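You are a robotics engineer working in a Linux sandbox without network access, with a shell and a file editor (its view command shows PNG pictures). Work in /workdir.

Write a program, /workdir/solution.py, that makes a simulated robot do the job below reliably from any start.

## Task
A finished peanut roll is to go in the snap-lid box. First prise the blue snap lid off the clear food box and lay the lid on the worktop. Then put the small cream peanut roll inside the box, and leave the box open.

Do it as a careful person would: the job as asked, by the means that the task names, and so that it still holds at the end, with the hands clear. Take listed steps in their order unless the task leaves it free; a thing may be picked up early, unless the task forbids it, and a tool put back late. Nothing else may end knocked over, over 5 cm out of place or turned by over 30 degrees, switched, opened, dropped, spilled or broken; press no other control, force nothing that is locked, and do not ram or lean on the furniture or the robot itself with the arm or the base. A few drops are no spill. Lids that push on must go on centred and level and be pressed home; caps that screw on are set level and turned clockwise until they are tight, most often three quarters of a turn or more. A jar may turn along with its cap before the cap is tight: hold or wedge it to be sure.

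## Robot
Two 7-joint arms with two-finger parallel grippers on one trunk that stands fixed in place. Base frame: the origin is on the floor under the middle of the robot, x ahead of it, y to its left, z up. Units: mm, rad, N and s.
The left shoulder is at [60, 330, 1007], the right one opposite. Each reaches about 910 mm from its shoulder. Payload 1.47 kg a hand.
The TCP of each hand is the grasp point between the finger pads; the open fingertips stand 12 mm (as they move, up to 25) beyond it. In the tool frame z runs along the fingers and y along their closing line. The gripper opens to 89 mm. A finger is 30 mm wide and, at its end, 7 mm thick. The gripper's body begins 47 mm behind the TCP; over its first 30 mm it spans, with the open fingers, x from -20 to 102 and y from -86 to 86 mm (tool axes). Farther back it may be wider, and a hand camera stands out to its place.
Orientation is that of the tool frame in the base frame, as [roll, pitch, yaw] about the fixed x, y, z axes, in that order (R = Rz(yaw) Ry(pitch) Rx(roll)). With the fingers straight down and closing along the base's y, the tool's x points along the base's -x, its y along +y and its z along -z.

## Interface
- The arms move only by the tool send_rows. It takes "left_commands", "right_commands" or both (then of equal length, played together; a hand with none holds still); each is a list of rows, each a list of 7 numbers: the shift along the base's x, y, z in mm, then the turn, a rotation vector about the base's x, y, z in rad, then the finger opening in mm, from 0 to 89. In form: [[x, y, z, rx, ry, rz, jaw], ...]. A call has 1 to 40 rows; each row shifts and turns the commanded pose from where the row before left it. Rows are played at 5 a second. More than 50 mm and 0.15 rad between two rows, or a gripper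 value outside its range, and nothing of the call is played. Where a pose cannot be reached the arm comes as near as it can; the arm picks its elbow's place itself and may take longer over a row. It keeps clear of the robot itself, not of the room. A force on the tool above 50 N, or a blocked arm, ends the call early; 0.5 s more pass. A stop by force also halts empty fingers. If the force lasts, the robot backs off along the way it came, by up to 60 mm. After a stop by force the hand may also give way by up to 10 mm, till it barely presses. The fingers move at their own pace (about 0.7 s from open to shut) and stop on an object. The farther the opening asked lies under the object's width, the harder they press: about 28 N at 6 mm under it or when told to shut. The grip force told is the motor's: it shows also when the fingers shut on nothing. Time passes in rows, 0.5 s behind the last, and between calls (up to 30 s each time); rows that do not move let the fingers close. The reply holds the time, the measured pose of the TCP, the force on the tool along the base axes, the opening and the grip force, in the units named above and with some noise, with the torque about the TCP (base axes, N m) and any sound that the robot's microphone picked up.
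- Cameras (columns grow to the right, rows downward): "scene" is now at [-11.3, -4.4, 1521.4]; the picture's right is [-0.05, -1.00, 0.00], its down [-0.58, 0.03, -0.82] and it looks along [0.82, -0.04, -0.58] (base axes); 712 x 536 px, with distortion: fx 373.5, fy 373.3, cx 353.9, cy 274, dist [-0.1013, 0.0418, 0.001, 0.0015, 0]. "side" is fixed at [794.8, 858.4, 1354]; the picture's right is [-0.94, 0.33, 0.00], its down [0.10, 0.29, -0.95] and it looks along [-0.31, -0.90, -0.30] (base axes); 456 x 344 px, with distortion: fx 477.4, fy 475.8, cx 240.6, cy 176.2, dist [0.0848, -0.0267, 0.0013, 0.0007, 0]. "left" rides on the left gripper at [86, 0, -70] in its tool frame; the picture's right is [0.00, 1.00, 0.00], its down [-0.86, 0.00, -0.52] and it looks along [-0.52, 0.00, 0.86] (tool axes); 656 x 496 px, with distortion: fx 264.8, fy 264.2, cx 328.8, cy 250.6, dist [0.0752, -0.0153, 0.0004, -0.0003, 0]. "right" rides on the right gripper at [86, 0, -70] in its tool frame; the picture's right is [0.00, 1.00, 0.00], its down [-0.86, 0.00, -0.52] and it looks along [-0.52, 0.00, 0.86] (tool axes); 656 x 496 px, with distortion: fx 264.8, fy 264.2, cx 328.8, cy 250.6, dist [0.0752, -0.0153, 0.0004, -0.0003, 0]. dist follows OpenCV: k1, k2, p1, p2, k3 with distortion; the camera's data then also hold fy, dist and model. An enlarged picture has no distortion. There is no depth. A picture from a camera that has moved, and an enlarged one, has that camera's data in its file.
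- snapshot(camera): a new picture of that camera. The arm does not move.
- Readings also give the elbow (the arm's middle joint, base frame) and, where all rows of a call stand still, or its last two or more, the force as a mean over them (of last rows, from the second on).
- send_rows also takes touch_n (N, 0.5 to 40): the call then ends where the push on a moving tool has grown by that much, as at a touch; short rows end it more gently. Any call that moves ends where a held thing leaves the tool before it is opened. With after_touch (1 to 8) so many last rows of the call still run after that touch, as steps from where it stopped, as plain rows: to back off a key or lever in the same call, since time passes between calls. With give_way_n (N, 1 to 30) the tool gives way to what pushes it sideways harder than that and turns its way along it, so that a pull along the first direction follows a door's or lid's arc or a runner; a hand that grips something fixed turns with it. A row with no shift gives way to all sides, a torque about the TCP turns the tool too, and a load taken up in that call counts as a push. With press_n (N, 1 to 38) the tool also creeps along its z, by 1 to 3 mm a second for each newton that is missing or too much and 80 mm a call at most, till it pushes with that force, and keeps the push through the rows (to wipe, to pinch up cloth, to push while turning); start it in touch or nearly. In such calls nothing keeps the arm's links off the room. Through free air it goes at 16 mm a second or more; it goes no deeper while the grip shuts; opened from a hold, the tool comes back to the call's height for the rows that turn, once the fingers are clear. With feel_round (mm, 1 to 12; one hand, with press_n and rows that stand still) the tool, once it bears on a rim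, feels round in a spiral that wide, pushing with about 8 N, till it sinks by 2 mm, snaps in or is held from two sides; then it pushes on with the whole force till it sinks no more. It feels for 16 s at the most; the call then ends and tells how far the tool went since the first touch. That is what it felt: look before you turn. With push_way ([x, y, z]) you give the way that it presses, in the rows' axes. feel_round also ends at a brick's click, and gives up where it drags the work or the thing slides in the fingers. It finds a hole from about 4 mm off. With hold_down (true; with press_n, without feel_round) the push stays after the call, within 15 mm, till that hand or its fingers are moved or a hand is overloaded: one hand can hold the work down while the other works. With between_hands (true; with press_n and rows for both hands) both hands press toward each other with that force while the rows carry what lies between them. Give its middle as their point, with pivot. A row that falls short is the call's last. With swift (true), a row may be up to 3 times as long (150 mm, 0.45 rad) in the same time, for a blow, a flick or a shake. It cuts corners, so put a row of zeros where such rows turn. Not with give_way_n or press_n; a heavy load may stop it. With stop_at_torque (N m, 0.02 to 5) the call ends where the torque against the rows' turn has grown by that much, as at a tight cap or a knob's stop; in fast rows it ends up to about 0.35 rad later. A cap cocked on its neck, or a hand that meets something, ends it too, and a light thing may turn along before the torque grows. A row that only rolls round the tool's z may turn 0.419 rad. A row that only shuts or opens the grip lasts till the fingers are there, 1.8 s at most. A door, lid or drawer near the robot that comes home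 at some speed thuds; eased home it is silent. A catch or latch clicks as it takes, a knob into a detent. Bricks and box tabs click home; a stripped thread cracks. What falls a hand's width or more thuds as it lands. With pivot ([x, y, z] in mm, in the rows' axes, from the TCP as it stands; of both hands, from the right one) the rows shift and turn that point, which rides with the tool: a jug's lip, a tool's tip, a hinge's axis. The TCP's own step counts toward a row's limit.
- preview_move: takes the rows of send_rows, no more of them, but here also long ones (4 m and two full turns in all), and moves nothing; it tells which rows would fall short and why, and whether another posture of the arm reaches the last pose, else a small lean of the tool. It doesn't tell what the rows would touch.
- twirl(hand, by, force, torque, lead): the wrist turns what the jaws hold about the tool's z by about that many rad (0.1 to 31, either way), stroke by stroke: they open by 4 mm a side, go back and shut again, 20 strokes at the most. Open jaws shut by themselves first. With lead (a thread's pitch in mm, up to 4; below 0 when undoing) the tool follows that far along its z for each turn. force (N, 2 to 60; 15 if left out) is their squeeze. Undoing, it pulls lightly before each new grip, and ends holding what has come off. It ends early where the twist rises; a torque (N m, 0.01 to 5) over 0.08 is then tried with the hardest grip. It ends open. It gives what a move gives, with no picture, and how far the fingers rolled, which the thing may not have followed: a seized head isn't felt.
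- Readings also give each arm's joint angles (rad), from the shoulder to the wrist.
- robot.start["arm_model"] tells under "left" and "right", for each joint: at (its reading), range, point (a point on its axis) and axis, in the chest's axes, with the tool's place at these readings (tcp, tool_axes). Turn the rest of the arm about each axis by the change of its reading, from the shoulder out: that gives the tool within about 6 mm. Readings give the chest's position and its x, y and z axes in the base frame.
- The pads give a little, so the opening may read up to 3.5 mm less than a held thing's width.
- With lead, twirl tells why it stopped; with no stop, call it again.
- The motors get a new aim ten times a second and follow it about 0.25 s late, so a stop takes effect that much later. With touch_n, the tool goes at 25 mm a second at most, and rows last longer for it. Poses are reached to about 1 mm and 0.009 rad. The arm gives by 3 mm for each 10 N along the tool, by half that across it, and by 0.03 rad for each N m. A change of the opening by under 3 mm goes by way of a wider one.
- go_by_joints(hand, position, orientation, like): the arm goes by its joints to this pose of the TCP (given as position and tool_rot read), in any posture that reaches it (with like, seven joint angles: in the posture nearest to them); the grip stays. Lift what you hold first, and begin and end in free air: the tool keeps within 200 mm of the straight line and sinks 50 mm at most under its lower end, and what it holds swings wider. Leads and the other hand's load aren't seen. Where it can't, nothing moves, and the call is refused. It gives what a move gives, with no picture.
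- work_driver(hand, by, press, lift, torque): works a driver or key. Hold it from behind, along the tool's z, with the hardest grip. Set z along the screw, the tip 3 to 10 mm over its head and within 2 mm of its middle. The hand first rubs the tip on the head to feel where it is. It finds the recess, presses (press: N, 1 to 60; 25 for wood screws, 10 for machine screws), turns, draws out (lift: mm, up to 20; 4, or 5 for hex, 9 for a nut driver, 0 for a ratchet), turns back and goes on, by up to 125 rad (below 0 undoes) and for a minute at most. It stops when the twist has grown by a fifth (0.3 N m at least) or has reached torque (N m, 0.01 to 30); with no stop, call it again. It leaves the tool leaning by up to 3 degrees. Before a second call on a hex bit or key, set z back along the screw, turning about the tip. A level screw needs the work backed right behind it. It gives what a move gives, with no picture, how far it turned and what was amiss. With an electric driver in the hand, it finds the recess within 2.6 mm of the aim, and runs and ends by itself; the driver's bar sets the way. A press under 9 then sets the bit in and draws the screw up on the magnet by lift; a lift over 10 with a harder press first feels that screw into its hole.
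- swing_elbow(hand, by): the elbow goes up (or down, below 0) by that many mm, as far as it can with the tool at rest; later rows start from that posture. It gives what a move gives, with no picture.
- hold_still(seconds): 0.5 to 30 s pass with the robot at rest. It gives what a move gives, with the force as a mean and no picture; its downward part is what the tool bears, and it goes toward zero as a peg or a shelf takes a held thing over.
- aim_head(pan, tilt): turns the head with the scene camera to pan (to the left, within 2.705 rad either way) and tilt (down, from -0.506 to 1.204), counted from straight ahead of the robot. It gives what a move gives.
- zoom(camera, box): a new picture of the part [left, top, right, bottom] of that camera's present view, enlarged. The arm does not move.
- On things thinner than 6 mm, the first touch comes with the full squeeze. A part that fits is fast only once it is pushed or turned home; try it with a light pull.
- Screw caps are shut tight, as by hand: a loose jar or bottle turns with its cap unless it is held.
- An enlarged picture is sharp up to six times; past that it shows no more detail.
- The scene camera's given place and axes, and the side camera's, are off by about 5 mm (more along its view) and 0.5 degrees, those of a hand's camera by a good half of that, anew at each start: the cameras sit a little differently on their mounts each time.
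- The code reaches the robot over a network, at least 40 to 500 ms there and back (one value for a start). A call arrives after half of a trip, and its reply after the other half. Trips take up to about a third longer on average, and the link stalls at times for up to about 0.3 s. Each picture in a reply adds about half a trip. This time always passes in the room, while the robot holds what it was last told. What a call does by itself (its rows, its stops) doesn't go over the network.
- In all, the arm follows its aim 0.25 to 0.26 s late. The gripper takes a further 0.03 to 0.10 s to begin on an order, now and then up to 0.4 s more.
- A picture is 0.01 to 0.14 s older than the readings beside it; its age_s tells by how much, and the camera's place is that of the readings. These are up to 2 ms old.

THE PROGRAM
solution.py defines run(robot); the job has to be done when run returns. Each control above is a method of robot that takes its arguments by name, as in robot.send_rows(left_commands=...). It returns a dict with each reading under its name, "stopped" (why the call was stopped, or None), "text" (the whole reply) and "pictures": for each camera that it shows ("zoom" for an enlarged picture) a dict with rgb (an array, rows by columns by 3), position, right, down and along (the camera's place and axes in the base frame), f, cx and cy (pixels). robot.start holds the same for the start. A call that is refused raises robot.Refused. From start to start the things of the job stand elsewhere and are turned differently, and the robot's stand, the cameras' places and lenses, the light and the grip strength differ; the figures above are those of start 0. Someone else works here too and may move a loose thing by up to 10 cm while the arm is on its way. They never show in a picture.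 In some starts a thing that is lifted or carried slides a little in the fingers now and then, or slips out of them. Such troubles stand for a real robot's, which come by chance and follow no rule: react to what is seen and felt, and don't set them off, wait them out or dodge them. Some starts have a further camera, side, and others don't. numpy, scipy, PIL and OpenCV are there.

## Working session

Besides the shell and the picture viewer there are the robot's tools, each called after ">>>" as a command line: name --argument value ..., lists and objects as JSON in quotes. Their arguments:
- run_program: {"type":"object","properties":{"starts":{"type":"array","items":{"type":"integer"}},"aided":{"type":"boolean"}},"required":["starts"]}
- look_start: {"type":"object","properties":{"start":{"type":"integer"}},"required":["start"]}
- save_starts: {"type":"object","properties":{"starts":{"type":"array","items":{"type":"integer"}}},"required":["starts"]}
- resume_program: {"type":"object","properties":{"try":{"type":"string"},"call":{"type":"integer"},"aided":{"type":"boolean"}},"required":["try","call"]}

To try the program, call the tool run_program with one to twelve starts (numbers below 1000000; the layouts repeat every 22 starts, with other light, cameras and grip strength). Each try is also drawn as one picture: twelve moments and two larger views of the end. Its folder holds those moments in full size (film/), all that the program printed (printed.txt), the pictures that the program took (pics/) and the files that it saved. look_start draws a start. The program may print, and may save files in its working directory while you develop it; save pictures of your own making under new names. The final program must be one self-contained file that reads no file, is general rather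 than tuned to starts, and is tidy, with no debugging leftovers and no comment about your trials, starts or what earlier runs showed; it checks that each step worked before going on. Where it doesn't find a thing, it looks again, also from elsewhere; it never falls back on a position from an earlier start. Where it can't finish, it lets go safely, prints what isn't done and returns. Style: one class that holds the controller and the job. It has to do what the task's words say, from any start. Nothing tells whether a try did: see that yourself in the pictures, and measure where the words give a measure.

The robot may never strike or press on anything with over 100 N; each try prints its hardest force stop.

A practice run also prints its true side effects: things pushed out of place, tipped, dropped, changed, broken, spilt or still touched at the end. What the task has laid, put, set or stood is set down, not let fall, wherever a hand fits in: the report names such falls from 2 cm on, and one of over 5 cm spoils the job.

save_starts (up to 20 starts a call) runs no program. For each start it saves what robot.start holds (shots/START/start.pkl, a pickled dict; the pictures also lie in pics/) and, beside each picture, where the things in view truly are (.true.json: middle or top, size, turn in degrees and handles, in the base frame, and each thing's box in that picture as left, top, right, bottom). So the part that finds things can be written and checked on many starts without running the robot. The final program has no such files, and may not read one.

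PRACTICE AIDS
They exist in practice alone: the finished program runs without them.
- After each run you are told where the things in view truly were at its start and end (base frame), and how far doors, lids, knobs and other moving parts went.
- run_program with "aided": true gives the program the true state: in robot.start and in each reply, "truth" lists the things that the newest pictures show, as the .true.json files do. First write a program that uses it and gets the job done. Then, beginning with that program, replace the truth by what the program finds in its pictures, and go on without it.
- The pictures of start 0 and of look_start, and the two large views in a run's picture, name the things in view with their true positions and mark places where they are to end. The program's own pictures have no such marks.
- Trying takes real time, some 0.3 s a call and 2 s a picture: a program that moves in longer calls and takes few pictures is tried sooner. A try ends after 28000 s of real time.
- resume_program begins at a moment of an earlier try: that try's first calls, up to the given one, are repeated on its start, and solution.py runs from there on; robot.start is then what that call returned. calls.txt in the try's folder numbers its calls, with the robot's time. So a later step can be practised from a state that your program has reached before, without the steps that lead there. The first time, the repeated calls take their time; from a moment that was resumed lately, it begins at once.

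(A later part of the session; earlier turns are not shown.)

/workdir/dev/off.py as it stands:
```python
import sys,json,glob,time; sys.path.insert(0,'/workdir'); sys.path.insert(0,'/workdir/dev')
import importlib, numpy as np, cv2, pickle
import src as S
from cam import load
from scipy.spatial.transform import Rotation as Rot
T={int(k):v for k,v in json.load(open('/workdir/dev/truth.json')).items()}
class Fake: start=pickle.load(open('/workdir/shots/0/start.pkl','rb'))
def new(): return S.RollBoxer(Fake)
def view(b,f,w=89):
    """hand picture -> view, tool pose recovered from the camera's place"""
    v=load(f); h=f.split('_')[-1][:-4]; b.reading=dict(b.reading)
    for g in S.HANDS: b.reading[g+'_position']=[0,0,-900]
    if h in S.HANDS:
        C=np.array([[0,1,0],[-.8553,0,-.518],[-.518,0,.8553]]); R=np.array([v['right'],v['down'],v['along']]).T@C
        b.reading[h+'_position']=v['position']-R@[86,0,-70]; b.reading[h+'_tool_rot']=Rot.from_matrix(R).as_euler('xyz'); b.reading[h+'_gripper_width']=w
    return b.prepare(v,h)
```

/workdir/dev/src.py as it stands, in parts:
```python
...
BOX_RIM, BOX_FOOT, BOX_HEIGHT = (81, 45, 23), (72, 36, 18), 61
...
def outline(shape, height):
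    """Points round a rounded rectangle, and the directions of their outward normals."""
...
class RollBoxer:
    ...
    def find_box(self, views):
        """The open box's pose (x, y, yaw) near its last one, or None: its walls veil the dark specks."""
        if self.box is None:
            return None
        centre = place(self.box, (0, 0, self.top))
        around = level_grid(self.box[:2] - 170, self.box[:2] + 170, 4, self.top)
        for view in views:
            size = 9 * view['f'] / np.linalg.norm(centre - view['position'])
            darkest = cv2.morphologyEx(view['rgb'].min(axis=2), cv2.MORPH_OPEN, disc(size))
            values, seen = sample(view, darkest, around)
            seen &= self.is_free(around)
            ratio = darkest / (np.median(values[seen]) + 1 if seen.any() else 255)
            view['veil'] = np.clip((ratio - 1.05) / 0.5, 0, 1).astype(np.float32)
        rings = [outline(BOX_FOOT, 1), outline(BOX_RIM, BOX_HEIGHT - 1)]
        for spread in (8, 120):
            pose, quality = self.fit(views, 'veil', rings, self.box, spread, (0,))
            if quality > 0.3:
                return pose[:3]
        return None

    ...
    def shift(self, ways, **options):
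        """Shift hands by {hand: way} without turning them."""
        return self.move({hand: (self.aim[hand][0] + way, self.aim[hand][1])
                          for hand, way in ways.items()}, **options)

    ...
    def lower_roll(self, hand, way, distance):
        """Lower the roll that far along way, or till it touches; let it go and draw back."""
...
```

```bash
cd /workdir; sed -n 800,1200p dev/src.py; cat dev/mk.sh; cat dev/tail.py
```

```text
    def clearance(self, points):
        """The least distance of points from the open box's walls and from the laid lid."""
        height = points[:, 2] - self.top
        share = np.clip(height / BOX_HEIGHT, 0, 1)
        from_rim = outside(points, self.box, BOX_RIM)
        within = -(from_rim + 5) * share - (outside(points, self.box, BOX_FOOT) + 2) * (1 - share)
        from_box = np.max([from_rim, within, height - BOX_HEIGHT], axis=0)
        from_lid = np.maximum(outside(points, self.lid, LID_SKIRT), height - self.lid[3] - LID_HEIGHT)
        return min(from_box.min(), from_lid.min())

    def floor(self, point):
        """The height of what a thing at this point would lie on: the box, the lid or the worktop."""
        if outside(point, self.lid, LID_SKIRT) < 0:
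            return self.top + self.lid[3] + LID_HEIGHT - 4
        if outside(point, self.box, BOX_FOOT) < 0:
            return self.top + BOX_FLOOR
        return self.top

    def grasp_pose(self, roll, angle, tilt, side_tilt, opening):
        """The pose with the fingertips down round the roll, the camera at angle to its axis."""
        axes = pointing_down(roll[2] + angle, tilt, side_tilt)
        position = place(roll, (0, 0, 0)) - axes @ (-tilt / 4, 0, tip_reach(opening) - ROLL_HEIGHT / 2)
        position[2] = self.floor(roll) - (np.vstack(hand_parts(opening)[:2]) @ axes[2]).min()
        return position, axes

    def choose_grasp(self, roll):
        """The best (cost, hand, the roll's span between the fingers, angles for grasp_pose)."""
        delivers = {hand: self.box_pose(hand, ROLL_WIDTH) is not None for hand in HANDS}
        choices = []
        for (angle, dislike), flip in itertools.product(GRIPS, (0, 180)):
            span = math.hypot(*(turn('z', angle)[1, :2] * (ROLL_LENGTH, ROLL_WIDTH)))
            cloud = np.vstack(hand_parts(span + 16))
            side_tilts = (0,) if angle else (0, 6, -6, 12, -12)
            for tilt, side_tilt in itertools.product(range(-24, 25, 8), side_tilts):
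                angles = angle + flip, tilt, side_tilt
                position, axes = self.grasp_pose(roll, *angles, span + 16)
                points = cloud @ axes.T + position
                known = (self.is_free(points) | (points[:, 0] < self.front_edge() + 40)
                         | (outside(points, self.box, BOX_RIM) < 40)
                         | (outside(points, self.lid, LID_SKIRT) < 30))
                cost = (dislike + abs(tilt) + 2 * abs(side_tilt)
                        + 15 * max(9 - self.clearance(points), 0) + 200 * (1 - known.mean()))
                for hand in HANDS:
                    wrist = self.wrist_roll(hand, position, axes)
                    if abs(wrist) < 145 and all(self.reaches(hand, position + UP * up, axes)
                                                for up in (0, 85)):
                        awkward = 0.03 * abs(wrist - SIDE[hand] * 60) - 0.02 * SIDE[hand] * roll[1]
                        choices.append((cost + awkward + 70 * (not delivers[hand]), hand, span, angles))
        return min(choices, default=None)

    def feels(self, hand, force=FAINT):
        """Whether the fingers bear on something with that force; a faint one shows only at times."""
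        for _ in range(5 if force == FAINT else 0):
            if self.reading[hand + '_finger_force'] < force:
                self.reading = self.robot.hold_still(seconds=0.5)
        return self.reading[hand + '_finger_force'] >= force

    def pinch(self, hand, span):
        """Shut the fingers, a little closer each time, till they bear lightly on the roll."""
        for opening, force in PINCHES:
            for _ in range(3 if opening < span else 0):
                self.grip(hand, opening + 4)
                self.grip(hand, opening)
                halted = self.reading['stopped']
                if self.feels(hand, force):
                    return True
                if not halted:
                    break
        return False

    def carry_roll(self, hand, position, axes=None):
        """Move the hand that holds the roll; returns whether it got there and still holds it."""
        for _ in range(3):
            stopped = self.swivel(hand, position, self.aim[hand][1] if axes is None else axes, step=15)
            if not self.feels(hand):
                return False
            if not stopped:
                return True
        return False

    def pick_roll(self):
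        """Take the roll up; returns the hand that holds it, or None."""
        choice = self.choose_grasp(self.roll)
        if choice is None:
            raise RuntimeError('the roll is out of reach')
        _, hand, span, angles = choice
        self.make_way(HANDS[1 - HANDS.index(hand)])
        self.jaw[hand] = opening = span + 16
        position, axes = self.grasp_pose(self.roll, *angles, opening)
        self.swivel(hand, position + UP * 170, axes)
        for up in (80, 45):
            if self.move({hand: (position + UP * up, axes)}, step=10, rest=1, touch_n=4):
                return None
            roll = self.look_for_roll(hand, self.roll)
            if roll is not None:
                if np.linalg.norm(roll[:2] - self.roll[:2]) > 12:
                    return None
                roll[2] = self.roll[2] + wrap(roll[2] - self.roll[2], 180)
                self.roll = roll
                position, axes = self.grasp_pose(roll, *angles, opening)
        if roll is None and self.look_for_roll(hand, self.roll, 30) is None:
            return None
        self.move({hand: (position + UP * 16, axes)}, step=10)
        self.settle({hand: (position + UP * 16, axes)})
        touched = self.shift({hand: -20 * UP}, step=1.5, touch_n=2)
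        if self.pose(hand)[0][2] > position[2] + 4.5:
            return None
        sinks = 8 * abs(math.sin(math.radians(angles[2])))
        self.jaw[hand] = span + 6
        self.shift({hand: UP * ((1.2 if touched else 0) - sinks)})
        if self.pinch(hand, span):
            self.carrying, self.roll_was_taken = (hand,), True
            low = self.aim[hand][0]
            if self.carry_roll(hand, low + 15 * UP):
                return hand
            self.lower_roll(hand, -UP, self.aim[hand][0][2] - low[2])
        self.grip(hand, opening)
        return None

    def lower_roll(self, hand, way, distance):
        """Lower the roll that far along way, or till it touches; let it go and draw back."""
        start = self.aim[hand][0]
        if distance < 15 or not self.shift({hand: way * (distance - 12)}, step=8, touch_n=3):
            if self.shift({hand: way * min(distance, 12)}, step=1.5, touch_n=2):
                self.shift({hand: -1.5 * way})
        self.grip(hand, self.jaw[hand] + 9)
        self.carrying = ()
        self.move({hand: (start, self.aim[hand][1])}, step=10)

    def box_pose(self, hand, width):
        """The best pose of a hand with its fingertips just over the box's floor, or None."""
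        tip = np.array([0, 0, tip_reach(width)])
        roll = [tip + (x, 0, -3) for x in (-ROLL_LENGTH / 2 - 3, ROLL_LENGTH / 2 + 3)]
        cloud = np.vstack(hand_parts(width + 8) + roll)
        choices = []
        for angle, tilt, side_tilt, crossing in itertools.product(
                (90, -90), range(-21, 22, 7), range(-12, 13, 6), (30, 45, 60)):
            axes = pointing_down(self.box[2] + angle, tilt, side_tilt)
            position = place(self.box, (0, 0, 0)) + axes[:, 2] * crossing - axes @ tip
            position[2] = self.top + BOX_FLOOR + 1 - (cloud @ axes[2]).min()
            wrist = self.wrist_roll(hand, position, axes)
            if abs(wrist) < 150 and all(self.reaches(hand, position - back * axes[:, 2], axes)
                                        for back in (0, 85)):
                room = self.clearance(cloud @ axes.T + position)
                swivel = abs(wrist - self.wrist_roll(hand, *self.aim[hand]))
                cost = abs(tilt) + 1.5 * abs(side_tilt) - 4 * min(room, 12) + 0.05 * swivel
                if room > 5:
                    choices.append((cost, position, axes))
        return min(choices, key=lambda choice: choice[0])[1:] if choices else None

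    def put_in_box(self, hand):
        """Carry the roll low to the box, lift it over the rim and set it down inside."""
        position, axes = self.aim[hand]
        cloud = np.vstack(hand_parts(self.jaw[hand])) @ axes.T + position
        way = place(self.box, (0, 0, position[2])) - position
        share = 0
        while share < 0.9 and self.clearance(cloud + (share + 0.05) * way) > 18 and all(
                self.reaches(hand, position + (share + 0.05) * way + UP * up, axes) for up in (0, 70)):
            share += 0.05
        for leg in (share * way, UP * (self.top + BOX_HEIGHT + 18 - cloud[:, 2].min())):
            if not self.carry_roll(hand, self.aim[hand][0] + leg):
                return False
        for _ in range(4):
            goal = self.box_pose(hand, self.jaw[hand])
            if goal is None:
                return False
            position, axes = goal
            depth = (BOX_HEIGHT + 14) / -axes[2, 2]
            above = position - depth * axes[:, 2]
            if not self.carry_roll(hand, above, axes):
                return False
            box = self.find_box([self.look(hand)])
            if box is None:
                return False
            change = box - self.box
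            if np.linalg.norm(change[:2]) < 6 and abs(wrap(change[2], 180)) < 6:
                self.settle({hand: (above + np.append(change[:2] / 2, 0), axes)})
                self.lower_roll(hand, axes[:, 2], depth + 3)
                return True
            self.box = box
        return False

    def set_roll_aside(self, hand):
        """Set the roll down on bare worktop, where it is better placed for a new grip."""
        position, axes = self.aim[hand]
        cloud = np.vstack(hand_parts(self.jaw[hand] + 9)) @ axes.T
        low = self.top + 1.5 - cloud[:, 2].min()
        patch = level_grid((-35, -35), (36, 36), 10, 0).reshape(-1, 3)
        spots = [spot for spot in level_grid(AREA_LOW, AREA_HIGH, 15, low).reshape(-1, 3)
                 if self.is_free(spot + patch).all() and outside(spot, self.box, BOX_RIM) > 85
                 and outside(spot, self.lid, LID_SKIRT) > 50 and self.reaches(hand, spot, axes)
                 and spot[0] > self.front_edge() + 50]
        middle = place(self.box, (-50, 0, low))
        spot = min(spots, default=np.append(position[:2], low),
                   key=lambda spot: np.linalg.norm(spot - position) + 1.5 * np.linalg.norm(spot - middle))
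        level = np.append(spot[:2], position[2])
        if min(self.clearance(cloud + point) for point in np.linspace(position, level, 30)) < 4:
            level[2] = max(level[2], low + BOX_HEIGHT + 12)
            self.move({hand: (np.append(position[:2], level[2]), axes)}, step=15)
        self.move({hand: (level, axes)}, step=15)
        self.lower_roll(hand, -UP, self.aim[hand][0][2] - low)

    def roll_in_box(self):
        return self.roll is not None and outside(self.roll, self.box, BOX_FOOT) < 0

    def box_roll(self):
        for _ in range(8):
            if self.roll is None:
                raise RuntimeError('cannot see the roll')
            hand = self.pick_roll()
            if hand and not (self.jaw[hand] < ROLL_SLANT and self.put_in_box(hand)):
                self.set_roll_aside(hand)
            self.rise(*HANDS, height=200)
            self.take_stock(roll_too=True)
            if self.roll_in_box():
                return
        raise RuntimeError('the roll does not stay in the fingers')

    # ---------------------------------------------------------------- the job

    def let_go(self):
        """Set down whatever is carried, open the hands and lift them clear."""
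        try:
            if self.carrying == HANDS:
                self.set_lid_down()
            elif self.carrying:
                self.lower_roll(self.carrying[0], -UP, self.pose(self.carrying[0])[0][2] - self.top)
            if self.top is not None:
                for hand in HANDS:
                    if self.aim[hand][1][2, 2] > -0.6 and self.aim[hand][0][2] < self.top + 70:
                        self.back_off(hand)
                self.rise(*HANDS, height=self.travel_height - self.top)
        except self.robot.Refused as refusal:
            print(f'The hands could not be drawn back ({refusal}).')

    def run(self):
        try:
            self.move({hand: ([400, SIDE[hand] * 240, self.travel_height], self.aim[hand][1])
                       for hand in HANDS})
            for hand in HANDS:
                self.stand_by(hand)
            for step in (self.open_box, self.lay_lid, self.box_roll):
                step()
                self.to_do.pop(0)
        except (RuntimeError, self.robot.Refused) as trouble:
            print(f'Not done: {", ".join(self.to_do)} ({trouble}).')
            self.let_go()
        else:
            print('Done: the lid lies on the worktop and the roll is in the open box.')


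def run(robot):
    RollBoxer(robot).run()
cd /workdir; if [ "$1" = final ]; then cp dev/src.py solution.py; else cat dev/src.py dev/tail.py > solution.py; fi; python3 -m py_compile solution.py && echo built


# ---- practice logging
_LOG = open('log.txt', 'w')
def _log(*a):
    print(*a, file=_LOG, flush=True)
def _r(v):
    return None if v is None else np.round(np.array(v, float), 1).tolist()
class _Spy:
    def __init__(s, robot):
        s.robot, s.start, s.Refused, s.n, s.seen = robot, robot.start, robot.Refused, 0, {}
    def __getattr__(s, name):
        def call(**kw):
            s.n += 1
            try:
                r = getattr(s.robot, name)(**kw)
            except s.Refused as e:
                s.n -= 1
                _log('  REFUSED', name, kw if name == 'go_by_joints' else '', e)
                raise
            if 'left_position' in r:
                hs = [h for h in HANDS if h + '_commands' in kw or kw.get('hand') == h]
                extra = [l for l in r['text'].split('\n') if not l.startswith(('left', 'right', 'chest', 'head', 'time', 'stopped', 'truth'))]
                _log(s.n, name[:4], r['time'], *[f"{h[0]} {r[h+'_position']} F{r.get(h+'_mean force', r[h+'_wrist_force'])} w{r[h+'_gripper_width']}/{r[h+'_finger_force']}" for h in hs],
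                     {k: v for k, v in kw.items() if k in ('touch_n', 'press_n')} or '', (r['stopped'] or '')[:150], [e[:200] for e in extra] or '')
            for t in r.get('truth', []):
                if t['name'] in ('lid', 'food box', 'dropped peanut roll') and t['centre'][0] < 850 and abs(t['centre'][1]) < 480:
                    now = (t['centre'], t['yaw'], t['tilt'])
                    if s.seen.get(t['name']) != now:
                        s.seen[t['name']] = now
                        _log('      TRUTH', s.n, t['name'], *now)
            return r
        return call
def _trace(name):
    f = getattr(RollBoxer, name)
    def g(self, *a, **k):
        name == 'fit' or _log('  >', name)
        r = f(self, *a, **k)
        if name == 'fit':
            _log('   fit', a[1], _r(r[0]), round(r[1], 2))
            return r
        try:
            _log('  <', name, r if isinstance(r, (bool, str)) else _r(r))
        except Exception:
            _log('  <', name, str(r)[:300].replace('\n', ' '))
        if name == 'find_lid' and self.free is not None and len(a[0]) > 2:
            _log('   edge', self.front_edge())
        if name == 'calibrate':
            _log('   top', self.top, {h: np.round(m, 4).tolist() for h, m in self.mount.items()})
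        return r
    setattr(RollBoxer, name, g)
for _n in ('calibrate', 'fit', 'find_lid', 'find_roll', 'find_box', 'choose_grasp', 'measure_roll', 'pale_spots', 'hold_box', 'prise', 'carry_lid', 'lid_spot', 'pick_roll', 'pinch', 'put_in_box', 'set_roll_aside', 'let_go'):
    if hasattr(RollBoxer, _n):
        _trace(_n)
import pickle as _pk
def _small(v):
    return {k: (x.astype(np.uint8) if k == 'rgb' else x) for k, x in v.items() if k not in ('grain', 'blue', 'veil')}
def _keep(name):
    f = getattr(RollBoxer, name)
    def g(self, v, *a):
        st = {k: getattr(self, k) for k in ('top', 'free', 'box', 'lid', 'roll')}
        r = f(self, v, *a)
        _pk.dump(dict(v=[_small(x) for x in v] if isinstance(v, list) else _small(v), a=a, r=r, st=st, truth=dict(self.robot.seen)), open(f'{name}_{self.robot.n:03d}.pkl', 'wb'))
        return r
    setattr(RollBoxer, name, g)
for _n in ('measure_roll', 'find_box', 'find_lid'):
    _keep(_n)
def run(robot):
    RollBoxer(_Spy(robot)).run()
```

```bash
cd /workdir; python3 - <<'E'
s=open('dev/src.py').read()
s=s.replace("rings = [outline(BOX_FOOT, 1), outline(BOX_RIM, BOX_HEIGHT - 1)]","rings = [outline(BOX_RIM, BOX_HEIGHT - 4), outline(BOX_RIM, BOX_HEIGHT - 1)]")
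s=s.replace("self.lower_roll(hand, axes[:, 2], depth + 3)","self.lower_roll(hand, axes[:, 2], depth + 1.5)")
s=s.replace("self.shift({hand: -1.5 * way})","self.shift({hand: -2.5 * way})")
open('dev/src.py','w').write(s)
E
sh dev/mk.sh; cat dev/reg.py; cat dev/lg.py
```

```text
built
from off import *
from src import *
from multiprocessing import Pool
def one(f):
    d=pickle.load(open(f,'rb')); b=new(); b.__dict__.update(d['st']); name=f.split('/')[-1][:-8]
    vs=d['v'] if isinstance(d['v'],list) else [d['v']]
    for v in vs: v['rgb']=v['rgb'].astype(np.float32)
    q=[]; f0=b.fit
    def fit(*a):
        r=f0(*a); q.append(round(r[1],2)); return r
    b.fit=fit
    r=getattr(b,name)(d['v'],*d['a']); t=d['truth'].get({'measure_roll':'dropped peanut roll','find_box':'food box','find_lid':'lid'}[name])
    tag=f.split('/')[-2]+'/'+f[-7:-4]
    if name=='measure_roll':
        inside=t is not None and np.abs(np.array(t[0][:2])-d['a'][0][:2]).max()<d['a'][1]-15
        if r is None: return (tag,'MISS' if inside else 'neg',None)
    elif r is None: return (tag,'MISS',q)
    e=np.array([*(r[:2]-t[0][:2]),wrap(r[2]-t[1],180)]).round(1)
    return (tag,'ok' if np.hypot(*e[:2])<7 and abs(e[2])<12 else 'WRONG',e.tolist()+[len(vs),q])
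if __name__=='__main__':
    fs=sorted(f for p in sys.argv[2:] for f in glob.glob(f'/workdir/runs/{p}/{sys.argv[1]}_*.pkl'))
    rs=Pool(4).map(one,fs)
    for r in rs:
        if r[1] in('MISS','WRONG'): print(r)
    ok=[r[2] for r in rs if r[1]=='ok']; e=np.array([x[:3] for x in ok])
    print({k:sum(r[1]==k for r in rs) for k in('ok','neg','MISS','WRONG')},'mean',e.mean(0).round(1),'sd',e.std(0).round(1),'max',np.abs(e).max(0))
    if ok[0][4]: print('lowest q',sorted((max(x[4]),x[3]) for x in ok)[:12])
import sys,re
f=sys.argv[1]; a=int(sys.argv[2]) if len(sys.argv)>2 else 0; b=int(sys.argv[3]) if len(sys.argv)>3 else 99999; full=len(sys.argv)>4
n=0; out=[]
for l in open(f'/workdir/runs/{f}/log.txt'):
    l=l.rstrip(); m=re.match(r'(\d+) ',l)
    if m: n=int(m[1])
    if not a<=n<=b: continue
    l=l.replace('the force on the tool changed by as much as was asked; the commanded pose now lies o','TOUCH@').replace('dropped peanut ','').replace('.0,',',').replace('.0]',']')
    l=re.sub(r'TOUCH@.*?(\[|$)',r'TOUCH \1',l).replace("{'touch_n': ",'{t').replace("{'press_n': ",'{p')
    if l.startswith('  >'):
        if 'find_' not in l and 'calib' not in l and 'spot' not in l and 'choose' not in l: out.append(l)
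    elif not m: out.append(l.strip() if 'TRUTH' not in l else '    T'+l.split('TRUTH')[1])
    elif full or ('stopped' in l and 'TOUCH' not in l) or 'heard' in l or "['" in l: out.append(l)
print('\n'.join(x[:250] for x in out))
```

>>> run_program --starts '[0,1,2,3,4,5,6,7,8,9,12,14]' --aided true

```text
start 0: the program ran to its end; ended at 236 s after 124 calls; force stops 0; side effects: none; picture: runs/023_start0/film.png
truly, at the start (base frame, mm): food box middle [600.0, -177.0, 900.0], turned 0.0 degrees; frying cupboard worktop top [758.0, -280.0, 870.0], turned -90.0 degrees; dropped peanut roll middle [511.0, 70.0, 875.0], turned 111.0 degrees; lid middle [600.0, -177.0, 929.0], turned 0.0 degrees; kitchen scale tare button middle [512.0, 445.0, 929.0], slid to -0.0 (shut 0.0, open 2.0)
truly, at the end (base frame, mm): food box middle [602.0, -180.0, 900.0], turned 0.0 degrees; frying cupboard worktop top [758.0, -280.0, 870.0], turned -90.0 degrees; dropped peanut roll middle [613.0, -185.0, 879.0], turned 92.0 degrees; kitchen scale tare button middle [512.0, 445.0, 929.0], slid to -0.0 (shut 0.0, open 2.0); lid middle [658.0, 1.0, 888.0], turned 0.0 degrees; kitchen scale middle [598.0, 500.0, 919.0], turned -90.0 degrees; colander middle [850.0, -300.0, 932.0], turned 0.0 degrees
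truly, parts that move: kitchen scale tare button slides from 0 (shut) to 2 (open) mm: -0 at the start, -0 to -0 on the way, -0 at the end; deep fryer heat dial turns from 270 (shut) to 0 (open) degrees: 270 at the start, 270 to 270 on the way, 270 at the end; left frying cupboard door turns from 0 (shut) to 108 (open) degrees: 0 at the start, 0 to 0 on the way, 0 at the end
Done: the lid lies on the worktop and the roll is in the open box.

start 1: the program ran to its end; ended at 304 s after 165 calls; force stops 0; side effects: none; picture: runs/023_start1/film.png
truly, at the start (base frame, mm): food box middle [600.0, -51.0, 900.0], turned 0.0 degrees; frying cupboard worktop top [758.0, -230.0, 870.0], turned -90.0 degrees; dropped peanut roll middle [625.0, 198.0, 875.0], turned 150.0 degrees; lid middle [600.0, -51.0, 929.0], turned 0.0 degrees; kitchen scale tare button middle [512.0, 495.0, 929.0], slid to -0.0 (shut 0.0, open 2.0)
truly, at the end (base frame, mm): food box middle [596.0, -45.0, 900.0], turned -2.0 degrees; frying cupboard worktop top [758.0, -230.0, 870.0], turned -90.0 degrees; dropped peanut roll middle [625.0, 198.0, 875.0], turned 150.0 degrees; lid middle [596.0, -45.0, 931.0], turned -2.0 degrees; deep fryer heat dial middle [591.0, -655.0, 960.0], turned to 270.0 degrees (shut 270.0, open 0.0); kitchen scale tare button middle [512.0, 495.0, 929.0], slid to -0.0 (shut 0.0, open 2.0); kitchen roll middle [958.0, 219.0, 985.0], turned 0.0 degrees; fryer basket middle [692.0, -590.0, 1023.0], turned -90.0 degrees; deep fryer middle [758.0, -590.0, 970.0], turned -90.0 degrees; kitchen scale middle [598.0, 550.0, 919.0], turned -90.0 degrees
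truly, parts that move: kitchen scale tare button slides from 0 (shut) to 2 (open) mm: -0 at the start, -0 to -0 on the way, -0 at the end; deep fryer heat dial turns from 270 (shut) to 0 (open) degrees: 270 at the start, 270 to 270 on the way, 270 at the end; left frying cupboard door turns from 0 (shut) to 108 (open) degrees: 0 at the start, 0 to 0 on the way, 0 at the end
Not done: lay the lid on the worktop, put the roll in the box (the lid does not lie on the worktop).

start 2: the program ran to its end; ended at 203 s after 126 calls; force stops 0; side effects: none; picture: runs/023_start2/film.png
truly, at the start (base frame, mm): food box middle [650.0, 47.0, 900.0], turned 0.0 degrees; frying cupboard worktop top [808.0, -230.0, 870.0], turned -90.0 degrees; dropped peanut roll middle [702.0, 324.0, 875.0], turned 2.0 degrees; lid middle [650.0, 47.0, 929.0], turned 0.0 degrees; kitchen scale tare button middle [562.0, 495.0, 929.0], slid to -0.0 (shut 0.0, open 2.0)
truly, at the end (base frame, mm): food box middle [654.0, 47.0, 900.0], turned 0.0 degrees; frying cupboard worktop top [808.0, -230.0, 870.0], turned -90.0 degrees; dropped peanut roll middle [653.0, 43.0, 879.0], turned -89.0 degrees; lid middle [630.0, -133.0, 888.0], turned -1.0 degrees; deep fryer heat dial middle [641.0, -655.0, 960.0], turned to 270.0 degrees (shut 270.0, open 0.0)
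truly, parts that move: kitchen scale tare button slides from 0 (shut) to 2 (open) mm: -0 at the start, -0 to -0 on the way, -0 at the end; deep fryer heat dial turns from 270 (shut) to 0 (open) degrees: 270 at the start, 270 to 270 on the way, 270 at the end; left frying cupboard door turns from 0 (shut) to 108 (open) degrees: 0 at the start, 0 to 0 on the way, 0 at the end; top sink unit drawer slides from 0 (shut) to 475 (open) mm: 0 at the start, 0 to 0 on the way, 0 at the end
Done: the lid lies on the worktop and the roll is in the open box.

start 3: the program ran to its end; ended at 209 s after 124 calls; force stops 0; side effects: none; picture: runs/023_start3/film.png
truly, at the start (base frame, mm): food box middle [600.0, -113.0, 900.0], turned 0.0 degrees; frying cupboard worktop top [758.0, -230.0, 870.0], turned -90.0 degrees; dropped peanut roll middle [506.0, 199.0, 875.0], turned -82.0 degrees; lid middle [600.0, -113.0, 929.0], turned 0.0 degrees
truly, at the end (base frame, mm): food box middle [596.0, -111.0, 900.0], turned -1.0 degrees; frying cupboard worktop top [758.0, -230.0, 870.0], turned -90.0 degrees; dropped peanut roll middle [600.0, -111.0, 879.0], turned -90.0 degrees; kitchen scale tare button middle [512.0, 495.0, 929.0], slid to -0.0 (shut 0.0, open 2.0); kitchen scale middle [598.0, 550.0, 919.0], turned -90.0 degrees; lid middle [648.0, 118.0, 888.0], turned 0.0 degrees
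truly, parts that move: kitchen scale tare button slides from 0 (shut) to 2 (open) mm: -0 at the start, -0 to -0 on the way, -0 at the end; left frying cupboard door turns from 0 (shut) to 108 (open) degrees: 0 at the start, 0 to 0 on the way, 0 at the end; deep fryer heat dial turns from 270 (shut) to 0 (open) degrees: 270 at the start, 270 to 270 on the way, 270 at the end
Done: the lid lies on the worktop and the roll is in the open box.

start 4: the program ran to its end; ended at 198 s after 131 calls; force stops 0; side effects: none; picture: runs/023_start4/film.png
truly, at the start (base frame, mm): food box middle [600.0, -85.0, 900.0], turned 0.0 degrees; frying cupboard worktop top [758.0, -280.0, 870.0], turned -90.0 degrees; dropped peanut roll middle [658.0, 183.0, 875.0], turned -89.0 degrees; lid middle [600.0, -85.0, 929.0], turned 0.0 degrees; kitchen scale tare button middle [512.0, 445.0, 929.0], slid to -0.0 (shut 0.0, open 2.0)
truly, at the end (base frame, mm): food box middle [600.0, -85.0, 900.0], turned 0.0 degrees; frying cupboard worktop top [758.0, -280.0, 870.0], turned -90.0 degrees; dropped peanut roll middle [605.0, -84.0, 879.0], turned -90.0 degrees; kitchen scale tare button middle [512.0, 445.0, 929.0], slid to -0.0 (shut 0.0, open 2.0); kitchen scale middle [598.0, 500.0, 919.0], turned -90.0 degrees; lid middle [599.0, -305.0, 888.0], turned -1.0 degrees; colander middle [850.0, -300.0, 932.0], turned 0.0 degrees
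truly, parts that move: kitchen scale tare button slides from 0 (shut) to 2 (open) mm: -0 at the start, -0 to -0 on the way, -0 at the end; left frying cupboard door turns from 0 (shut) to 108 (open) degrees: 0 at the start, 0 to 0 on the way, 0 at the end; deep fryer heat dial turns from 270 (shut) to 0 (open) degrees: 270 at the start, 270 to 270 on the way, 270 at the end
Done: the lid lies on the worktop and the roll is in the open box.

start 5: the program ran to its end; ended at 222 s after 124 calls; force stops 0; side effects: none; picture: runs/023_start5/film.png
truly, at the start (base frame, mm): food box middle [600.0, -171.0, 900.0], turned 0.0 degrees; frying cupboard worktop top [758.0, -330.0, 870.0], turned -90.0 degrees; dropped peanut roll middle [657.0, 137.0, 875.0], turned -65.0 degrees; lid middle [600.0, -171.0, 929.0], turned 0.0 degrees; kitchen scale tare button middle [512.0, 395.0, 929.0], slid to -0.0 (shut 0.0, open 2.0)
truly, at the end (base frame, mm): food box middle [601.0, -173.0, 900.0], turned -1.0 degrees; frying cupboard worktop top [758.0, -330.0, 870.0], turned -90.0 degrees; dropped peanut roll middle [611.0, -179.0, 879.0], turned -89.0 degrees; kitchen scale tare button middle [512.0, 395.0, 929.0], slid to -0.0 (shut 0.0, open 2.0); kitchen scale middle [598.0, 450.0, 919.0], turned -90.0 degrees; lid middle [602.0, 7.0, 888.0], turned 0.0 degrees; colander middle [850.0, -350.0, 932.0], turned 0.0 degrees; mint green bowl middle [598.0, 710.0, 944.0], turned 0.0 degrees
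truly, parts that move: kitchen scale tare button slides from 0 (shut) to 2 (open) mm: -0 at the start, -0 to -0 on the way, -0 at the end; left frying cupboard door turns from 0 (shut) to 108 (open) degrees: 0 at the start, 0 to 0 on the way, 0 at the end
Done: the lid lies on the worktop and the roll is in the open box.

start 6: the program ran to its end; ended at 223 s after 126 calls; force stops 0; side effects: none; picture: runs/023_start6/film.png
truly, at the start (base frame, mm): food box middle [600.0, -178.0, 900.0], turned 0.0 degrees; frying cupboard worktop top [758.0, -230.0, 870.0], turned -90.0 degrees; dropped peanut roll middle [602.0, -3.0, 875.0], turned 55.0 degrees; lid middle [600.0, -178.0, 929.0], turned 0.0 degrees
truly, at the end (base frame, mm): food box middle [601.0, -180.0, 900.0], turned 0.0 degrees; frying cupboard worktop top [758.0, -230.0, 870.0], turned -90.0 degrees; dropped peanut roll middle [610.0, -184.0, 879.0], turned 91.0 degrees; kitchen scale tare button middle [512.0, 495.0, 929.0], slid to -0.0 (shut 0.0, open 2.0); kitchen scale middle [598.0, 550.0, 919.0], turned -90.0 degrees; lid middle [602.0, 149.0, 888.0], turned 1.0 degrees; colander middle [850.0, -250.0, 932.0], turned 0.0 degrees
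truly, parts that move: kitchen scale tare button slides from 0 (shut) to 2 (open) mm: -0 at the start, -0 to -0 on the way, -0 at the end; deep fryer heat dial turns from 270 (shut) to 0 (open) degrees: 270 at the start, 270 to 270 on the way, 270 at the end; left frying cupboard door turns from 0 (shut) to 108 (open) degrees: 0 at the start, 0 to 0 on the way, 0 at the end
Done: the lid lies on the worktop and the roll is in the open box.

start 7: the program ran to its end; ended at 208 s after 126 calls; force stops 0; side effects: none; picture: runs/023_start7/film.png
truly, at the start (base frame, mm): food box middle [594.0, 0.0, 900.0], turned 0.0 degrees; frying cupboard worktop top [808.0, -230.0, 870.0], turned -90.0 degrees; dropped peanut roll middle [594.0, 327.0, 875.0], turned 104.0 degrees; lid middle [594.0, 0.0, 929.0], turned 0.0 degrees; kitchen scale tare button middle [562.0, 495.0, 929.0], slid to -0.0 (shut 0.0, open 2.0)
truly, at the end (base frame, mm): food box middle [595.0, 1.0, 900.0], turned 0.0 degrees; frying cupboard worktop top [808.0, -230.0, 870.0], turned -90.0 degrees; dropped peanut roll middle [595.0, 1.0, 879.0], turned 91.0 degrees; lid middle [634.0, -270.0, 888.0], turned -1.0 degrees; deep fryer heat dial middle [641.0, -655.0, 960.0], turned to 270.0 degrees (shut 270.0, open 0.0)
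truly, parts that move: kitchen scale tare button slides from 0 (shut) to 2 (open) mm: -0 at the start, -0 to -0 on the way, -0 at the end; deep fryer heat dial turns from 270 (shut) to 0 (open) degrees: 270 at the start, 270 to 270 on the way, 270 at the end; left frying cupboard door turns from 0 (shut) to 108 (open) degrees: 0 at the start, 0 to 0 on the way, 0 at the end; top sink unit drawer slides from 0 (shut) to 475 (open) mm: 0 at the start, 0 to 0 on the way, 0 at the end
Done: the lid lies on the worktop and the roll is in the open box.

start 8: the program ran to its end; ended at 216 s after 125 calls; force stops 0; side effects: none; picture: runs/023_start8/film.png
truly, at the start (base frame, mm): food box middle [592.0, -50.0, 900.0], turned 0.0 degrees; frying cupboard worktop top [808.0, -280.0, 870.0], turned -90.0 degrees; dropped peanut roll middle [553.0, 290.0, 875.0], turned -99.0 degrees; lid middle [592.0, -50.0, 929.0], turned 0.0 degrees; kitchen scale tare button middle [562.0, 445.0, 929.0], slid to -0.0 (shut 0.0, open 2.0)
truly, at the end (base frame, mm): food box middle [593.0, -51.0, 900.0], turned 1.0 degrees; frying cupboard worktop top [808.0, -280.0, 870.0], turned -90.0 degrees; dropped peanut roll middle [594.0, -52.0, 879.0], turned -89.0 degrees; kitchen scale tare button middle [562.0, 445.0, 929.0], slid to -0.0 (shut 0.0, open 2.0); lid middle [626.0, 129.0, 888.0], turned 1.0 degrees; kitchen scale middle [648.0, 500.0, 919.0], turned -90.0 degrees
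truly, parts that move: kitchen scale tare button slides from 0 (shut) to 2 (open) mm: -0 at the start, -0 to -0 on the way, -0 at the end; left frying cupboard door turns from 0 (shut) to 108 (open) degrees: 0 at the start, 0 to 0 on the way, 0 at the end; top sink unit drawer slides from 0 (shut) to 475 (open) mm: 0 at the start, 0 to 0 on the way, 0 at the end
Done: the lid lies on the worktop and the roll is in the open box.

start 9: the program ran to its end; ended at 256 s after 130 calls; force stops 0; side effects: none; picture: runs/023_start9/film.png
truly, at the start (base frame, mm): food box middle [600.0, -134.0, 900.0], turned 0.0 degrees; frying cupboard worktop top [758.0, -230.0, 870.0], turned -90.0 degrees; dropped peanut roll middle [546.0, 146.0, 875.0], turned -54.0 degrees; lid middle [600.0, -134.0, 929.0], turned 0.0 degrees
truly, at the end (base frame, mm): food box middle [601.0, -133.0, 900.0], turned -1.0 degrees; frying cupboard worktop top [758.0, -230.0, 870.0], turned -90.0 degrees; dropped peanut roll middle [613.0, -134.0, 879.0], turned -90.0 degrees; kitchen scale tare button middle [512.0, 495.0, 929.0], slid to -0.0 (shut 0.0, open 2.0); lid middle [684.0, 56.0, 888.0], turned 0.0 degrees; kitchen scale middle [598.0, 550.0, 919.0], turned -90.0 degrees; colander middle [850.0, -250.0, 932.0], turned 0.0 degrees
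truly, parts that move: kitchen scale tare button slides from 0 (shut) to 2 (open) mm: -0 at the start, -0 to -0 on the way, -0 at the end; deep fryer heat dial turns from 270 (shut) to 0 (open) degrees: 270 at the start, 270 to 270 on the way, 270 at the end; left frying cupboard door turns from 0 (shut) to 108 (open) degrees: 0 at the start, 0 to 0 on the way, 0 at the end
Done: the lid lies on the worktop and the roll is in the open box.

start 12: the program ran to its end; ended at 246 s after 124 calls; force stops 0; side effects: none; picture: runs/023_start12/film.png
truly, at the start (base frame, mm): food box middle [650.0, -134.0, 900.0], turned 0.0 degrees; frying cupboard worktop top [808.0, -230.0, 870.0], turned -90.0 degrees; dropped peanut roll middle [591.0, 41.0, 875.0], turned 58.0 degrees; lid middle [650.0, -134.0, 929.0], turned 0.0 degrees
truly, at the end (base frame, mm): food box middle [652.0, -135.0, 900.0], turned 1.0 degrees; frying cupboard worktop top [808.0, -230.0, 870.0], turned -90.0 degrees; dropped peanut roll middle [652.0, -146.0, 879.0], turned 92.0 degrees; kitchen scale tare button middle [562.0, 495.0, 929.0], slid to -0.0 (shut 0.0, open 2.0); lid middle [633.0, 186.0, 888.0], turned 2.0 degrees; kitchen scale middle [648.0, 550.0, 919.0], turned -90.0 degrees; colander middle [900.0, -250.0, 932.0], turned 0.0 degrees
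truly, parts that move: kitchen scale tare button slides from 0 (shut) to 2 (open) mm: -0 at the start, -0 to -0 on the way, -0 at the end; deep fryer heat dial turns from 270 (shut) to 0 (open) degrees: 270 at the start, 270 to 270 on the way, 270 at the end; left frying cupboard door turns from 0 (shut) to 108 (open) degrees: 0 at the start, 0 to 0 on the way, 0 at the end
Done: the lid lies on the worktop and the roll is in the open box.

start 14: the program ran to its end; ended at 234 s after 124 calls; force stops 0; side effects: none; picture: runs/023_start14/film.png
truly, at the start (base frame, mm): food box middle [600.0, -82.0, 900.0], turned 0.0 degrees; frying cupboard worktop top [758.0, -230.0, 870.0], turned -90.0 degrees; dropped peanut roll middle [649.0, 153.0, 875.0], turned 21.0 degrees; lid middle [600.0, -82.0, 929.0], turned 0.0 degrees; kitchen scale tare button middle [512.0, 495.0, 929.0], slid to -0.0 (shut 0.0, open 2.0)
truly, at the end (base frame, mm): food box middle [601.0, -80.0, 900.0], turned 0.0 degrees; frying cupboard worktop top [758.0, -230.0, 870.0], turned -90.0 degrees; dropped peanut roll middle [608.0, -76.0, 879.0], turned 90.0 degrees; kitchen scale tare button middle [512.0, 495.0, 929.0], slid to -0.0 (shut 0.0, open 2.0); lid middle [592.0, -270.0, 888.0], turned 0.0 degrees; kitchen scale middle [598.0, 550.0, 919.0], turned -90.0 degrees; colander middle [850.0, -250.0, 932.0], turned 0.0 degrees
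truly, parts that move: kitchen scale tare button slides from 0 (shut) to 2 (open) mm: -0 at the start, -0 to -0 on the way, -0 at the end; deep fryer heat dial turns from 270 (shut) to 0 (open) degrees: 270 at the start, 270 to 270 on the way, 270 at the end; left frying cupboard door turns from 0 (shut) to 108 (open) degrees: 0 at the start, 0 to 0 on the way, 0 at the end
Done: the lid lies on the worktop and the roll is in the open box.
```

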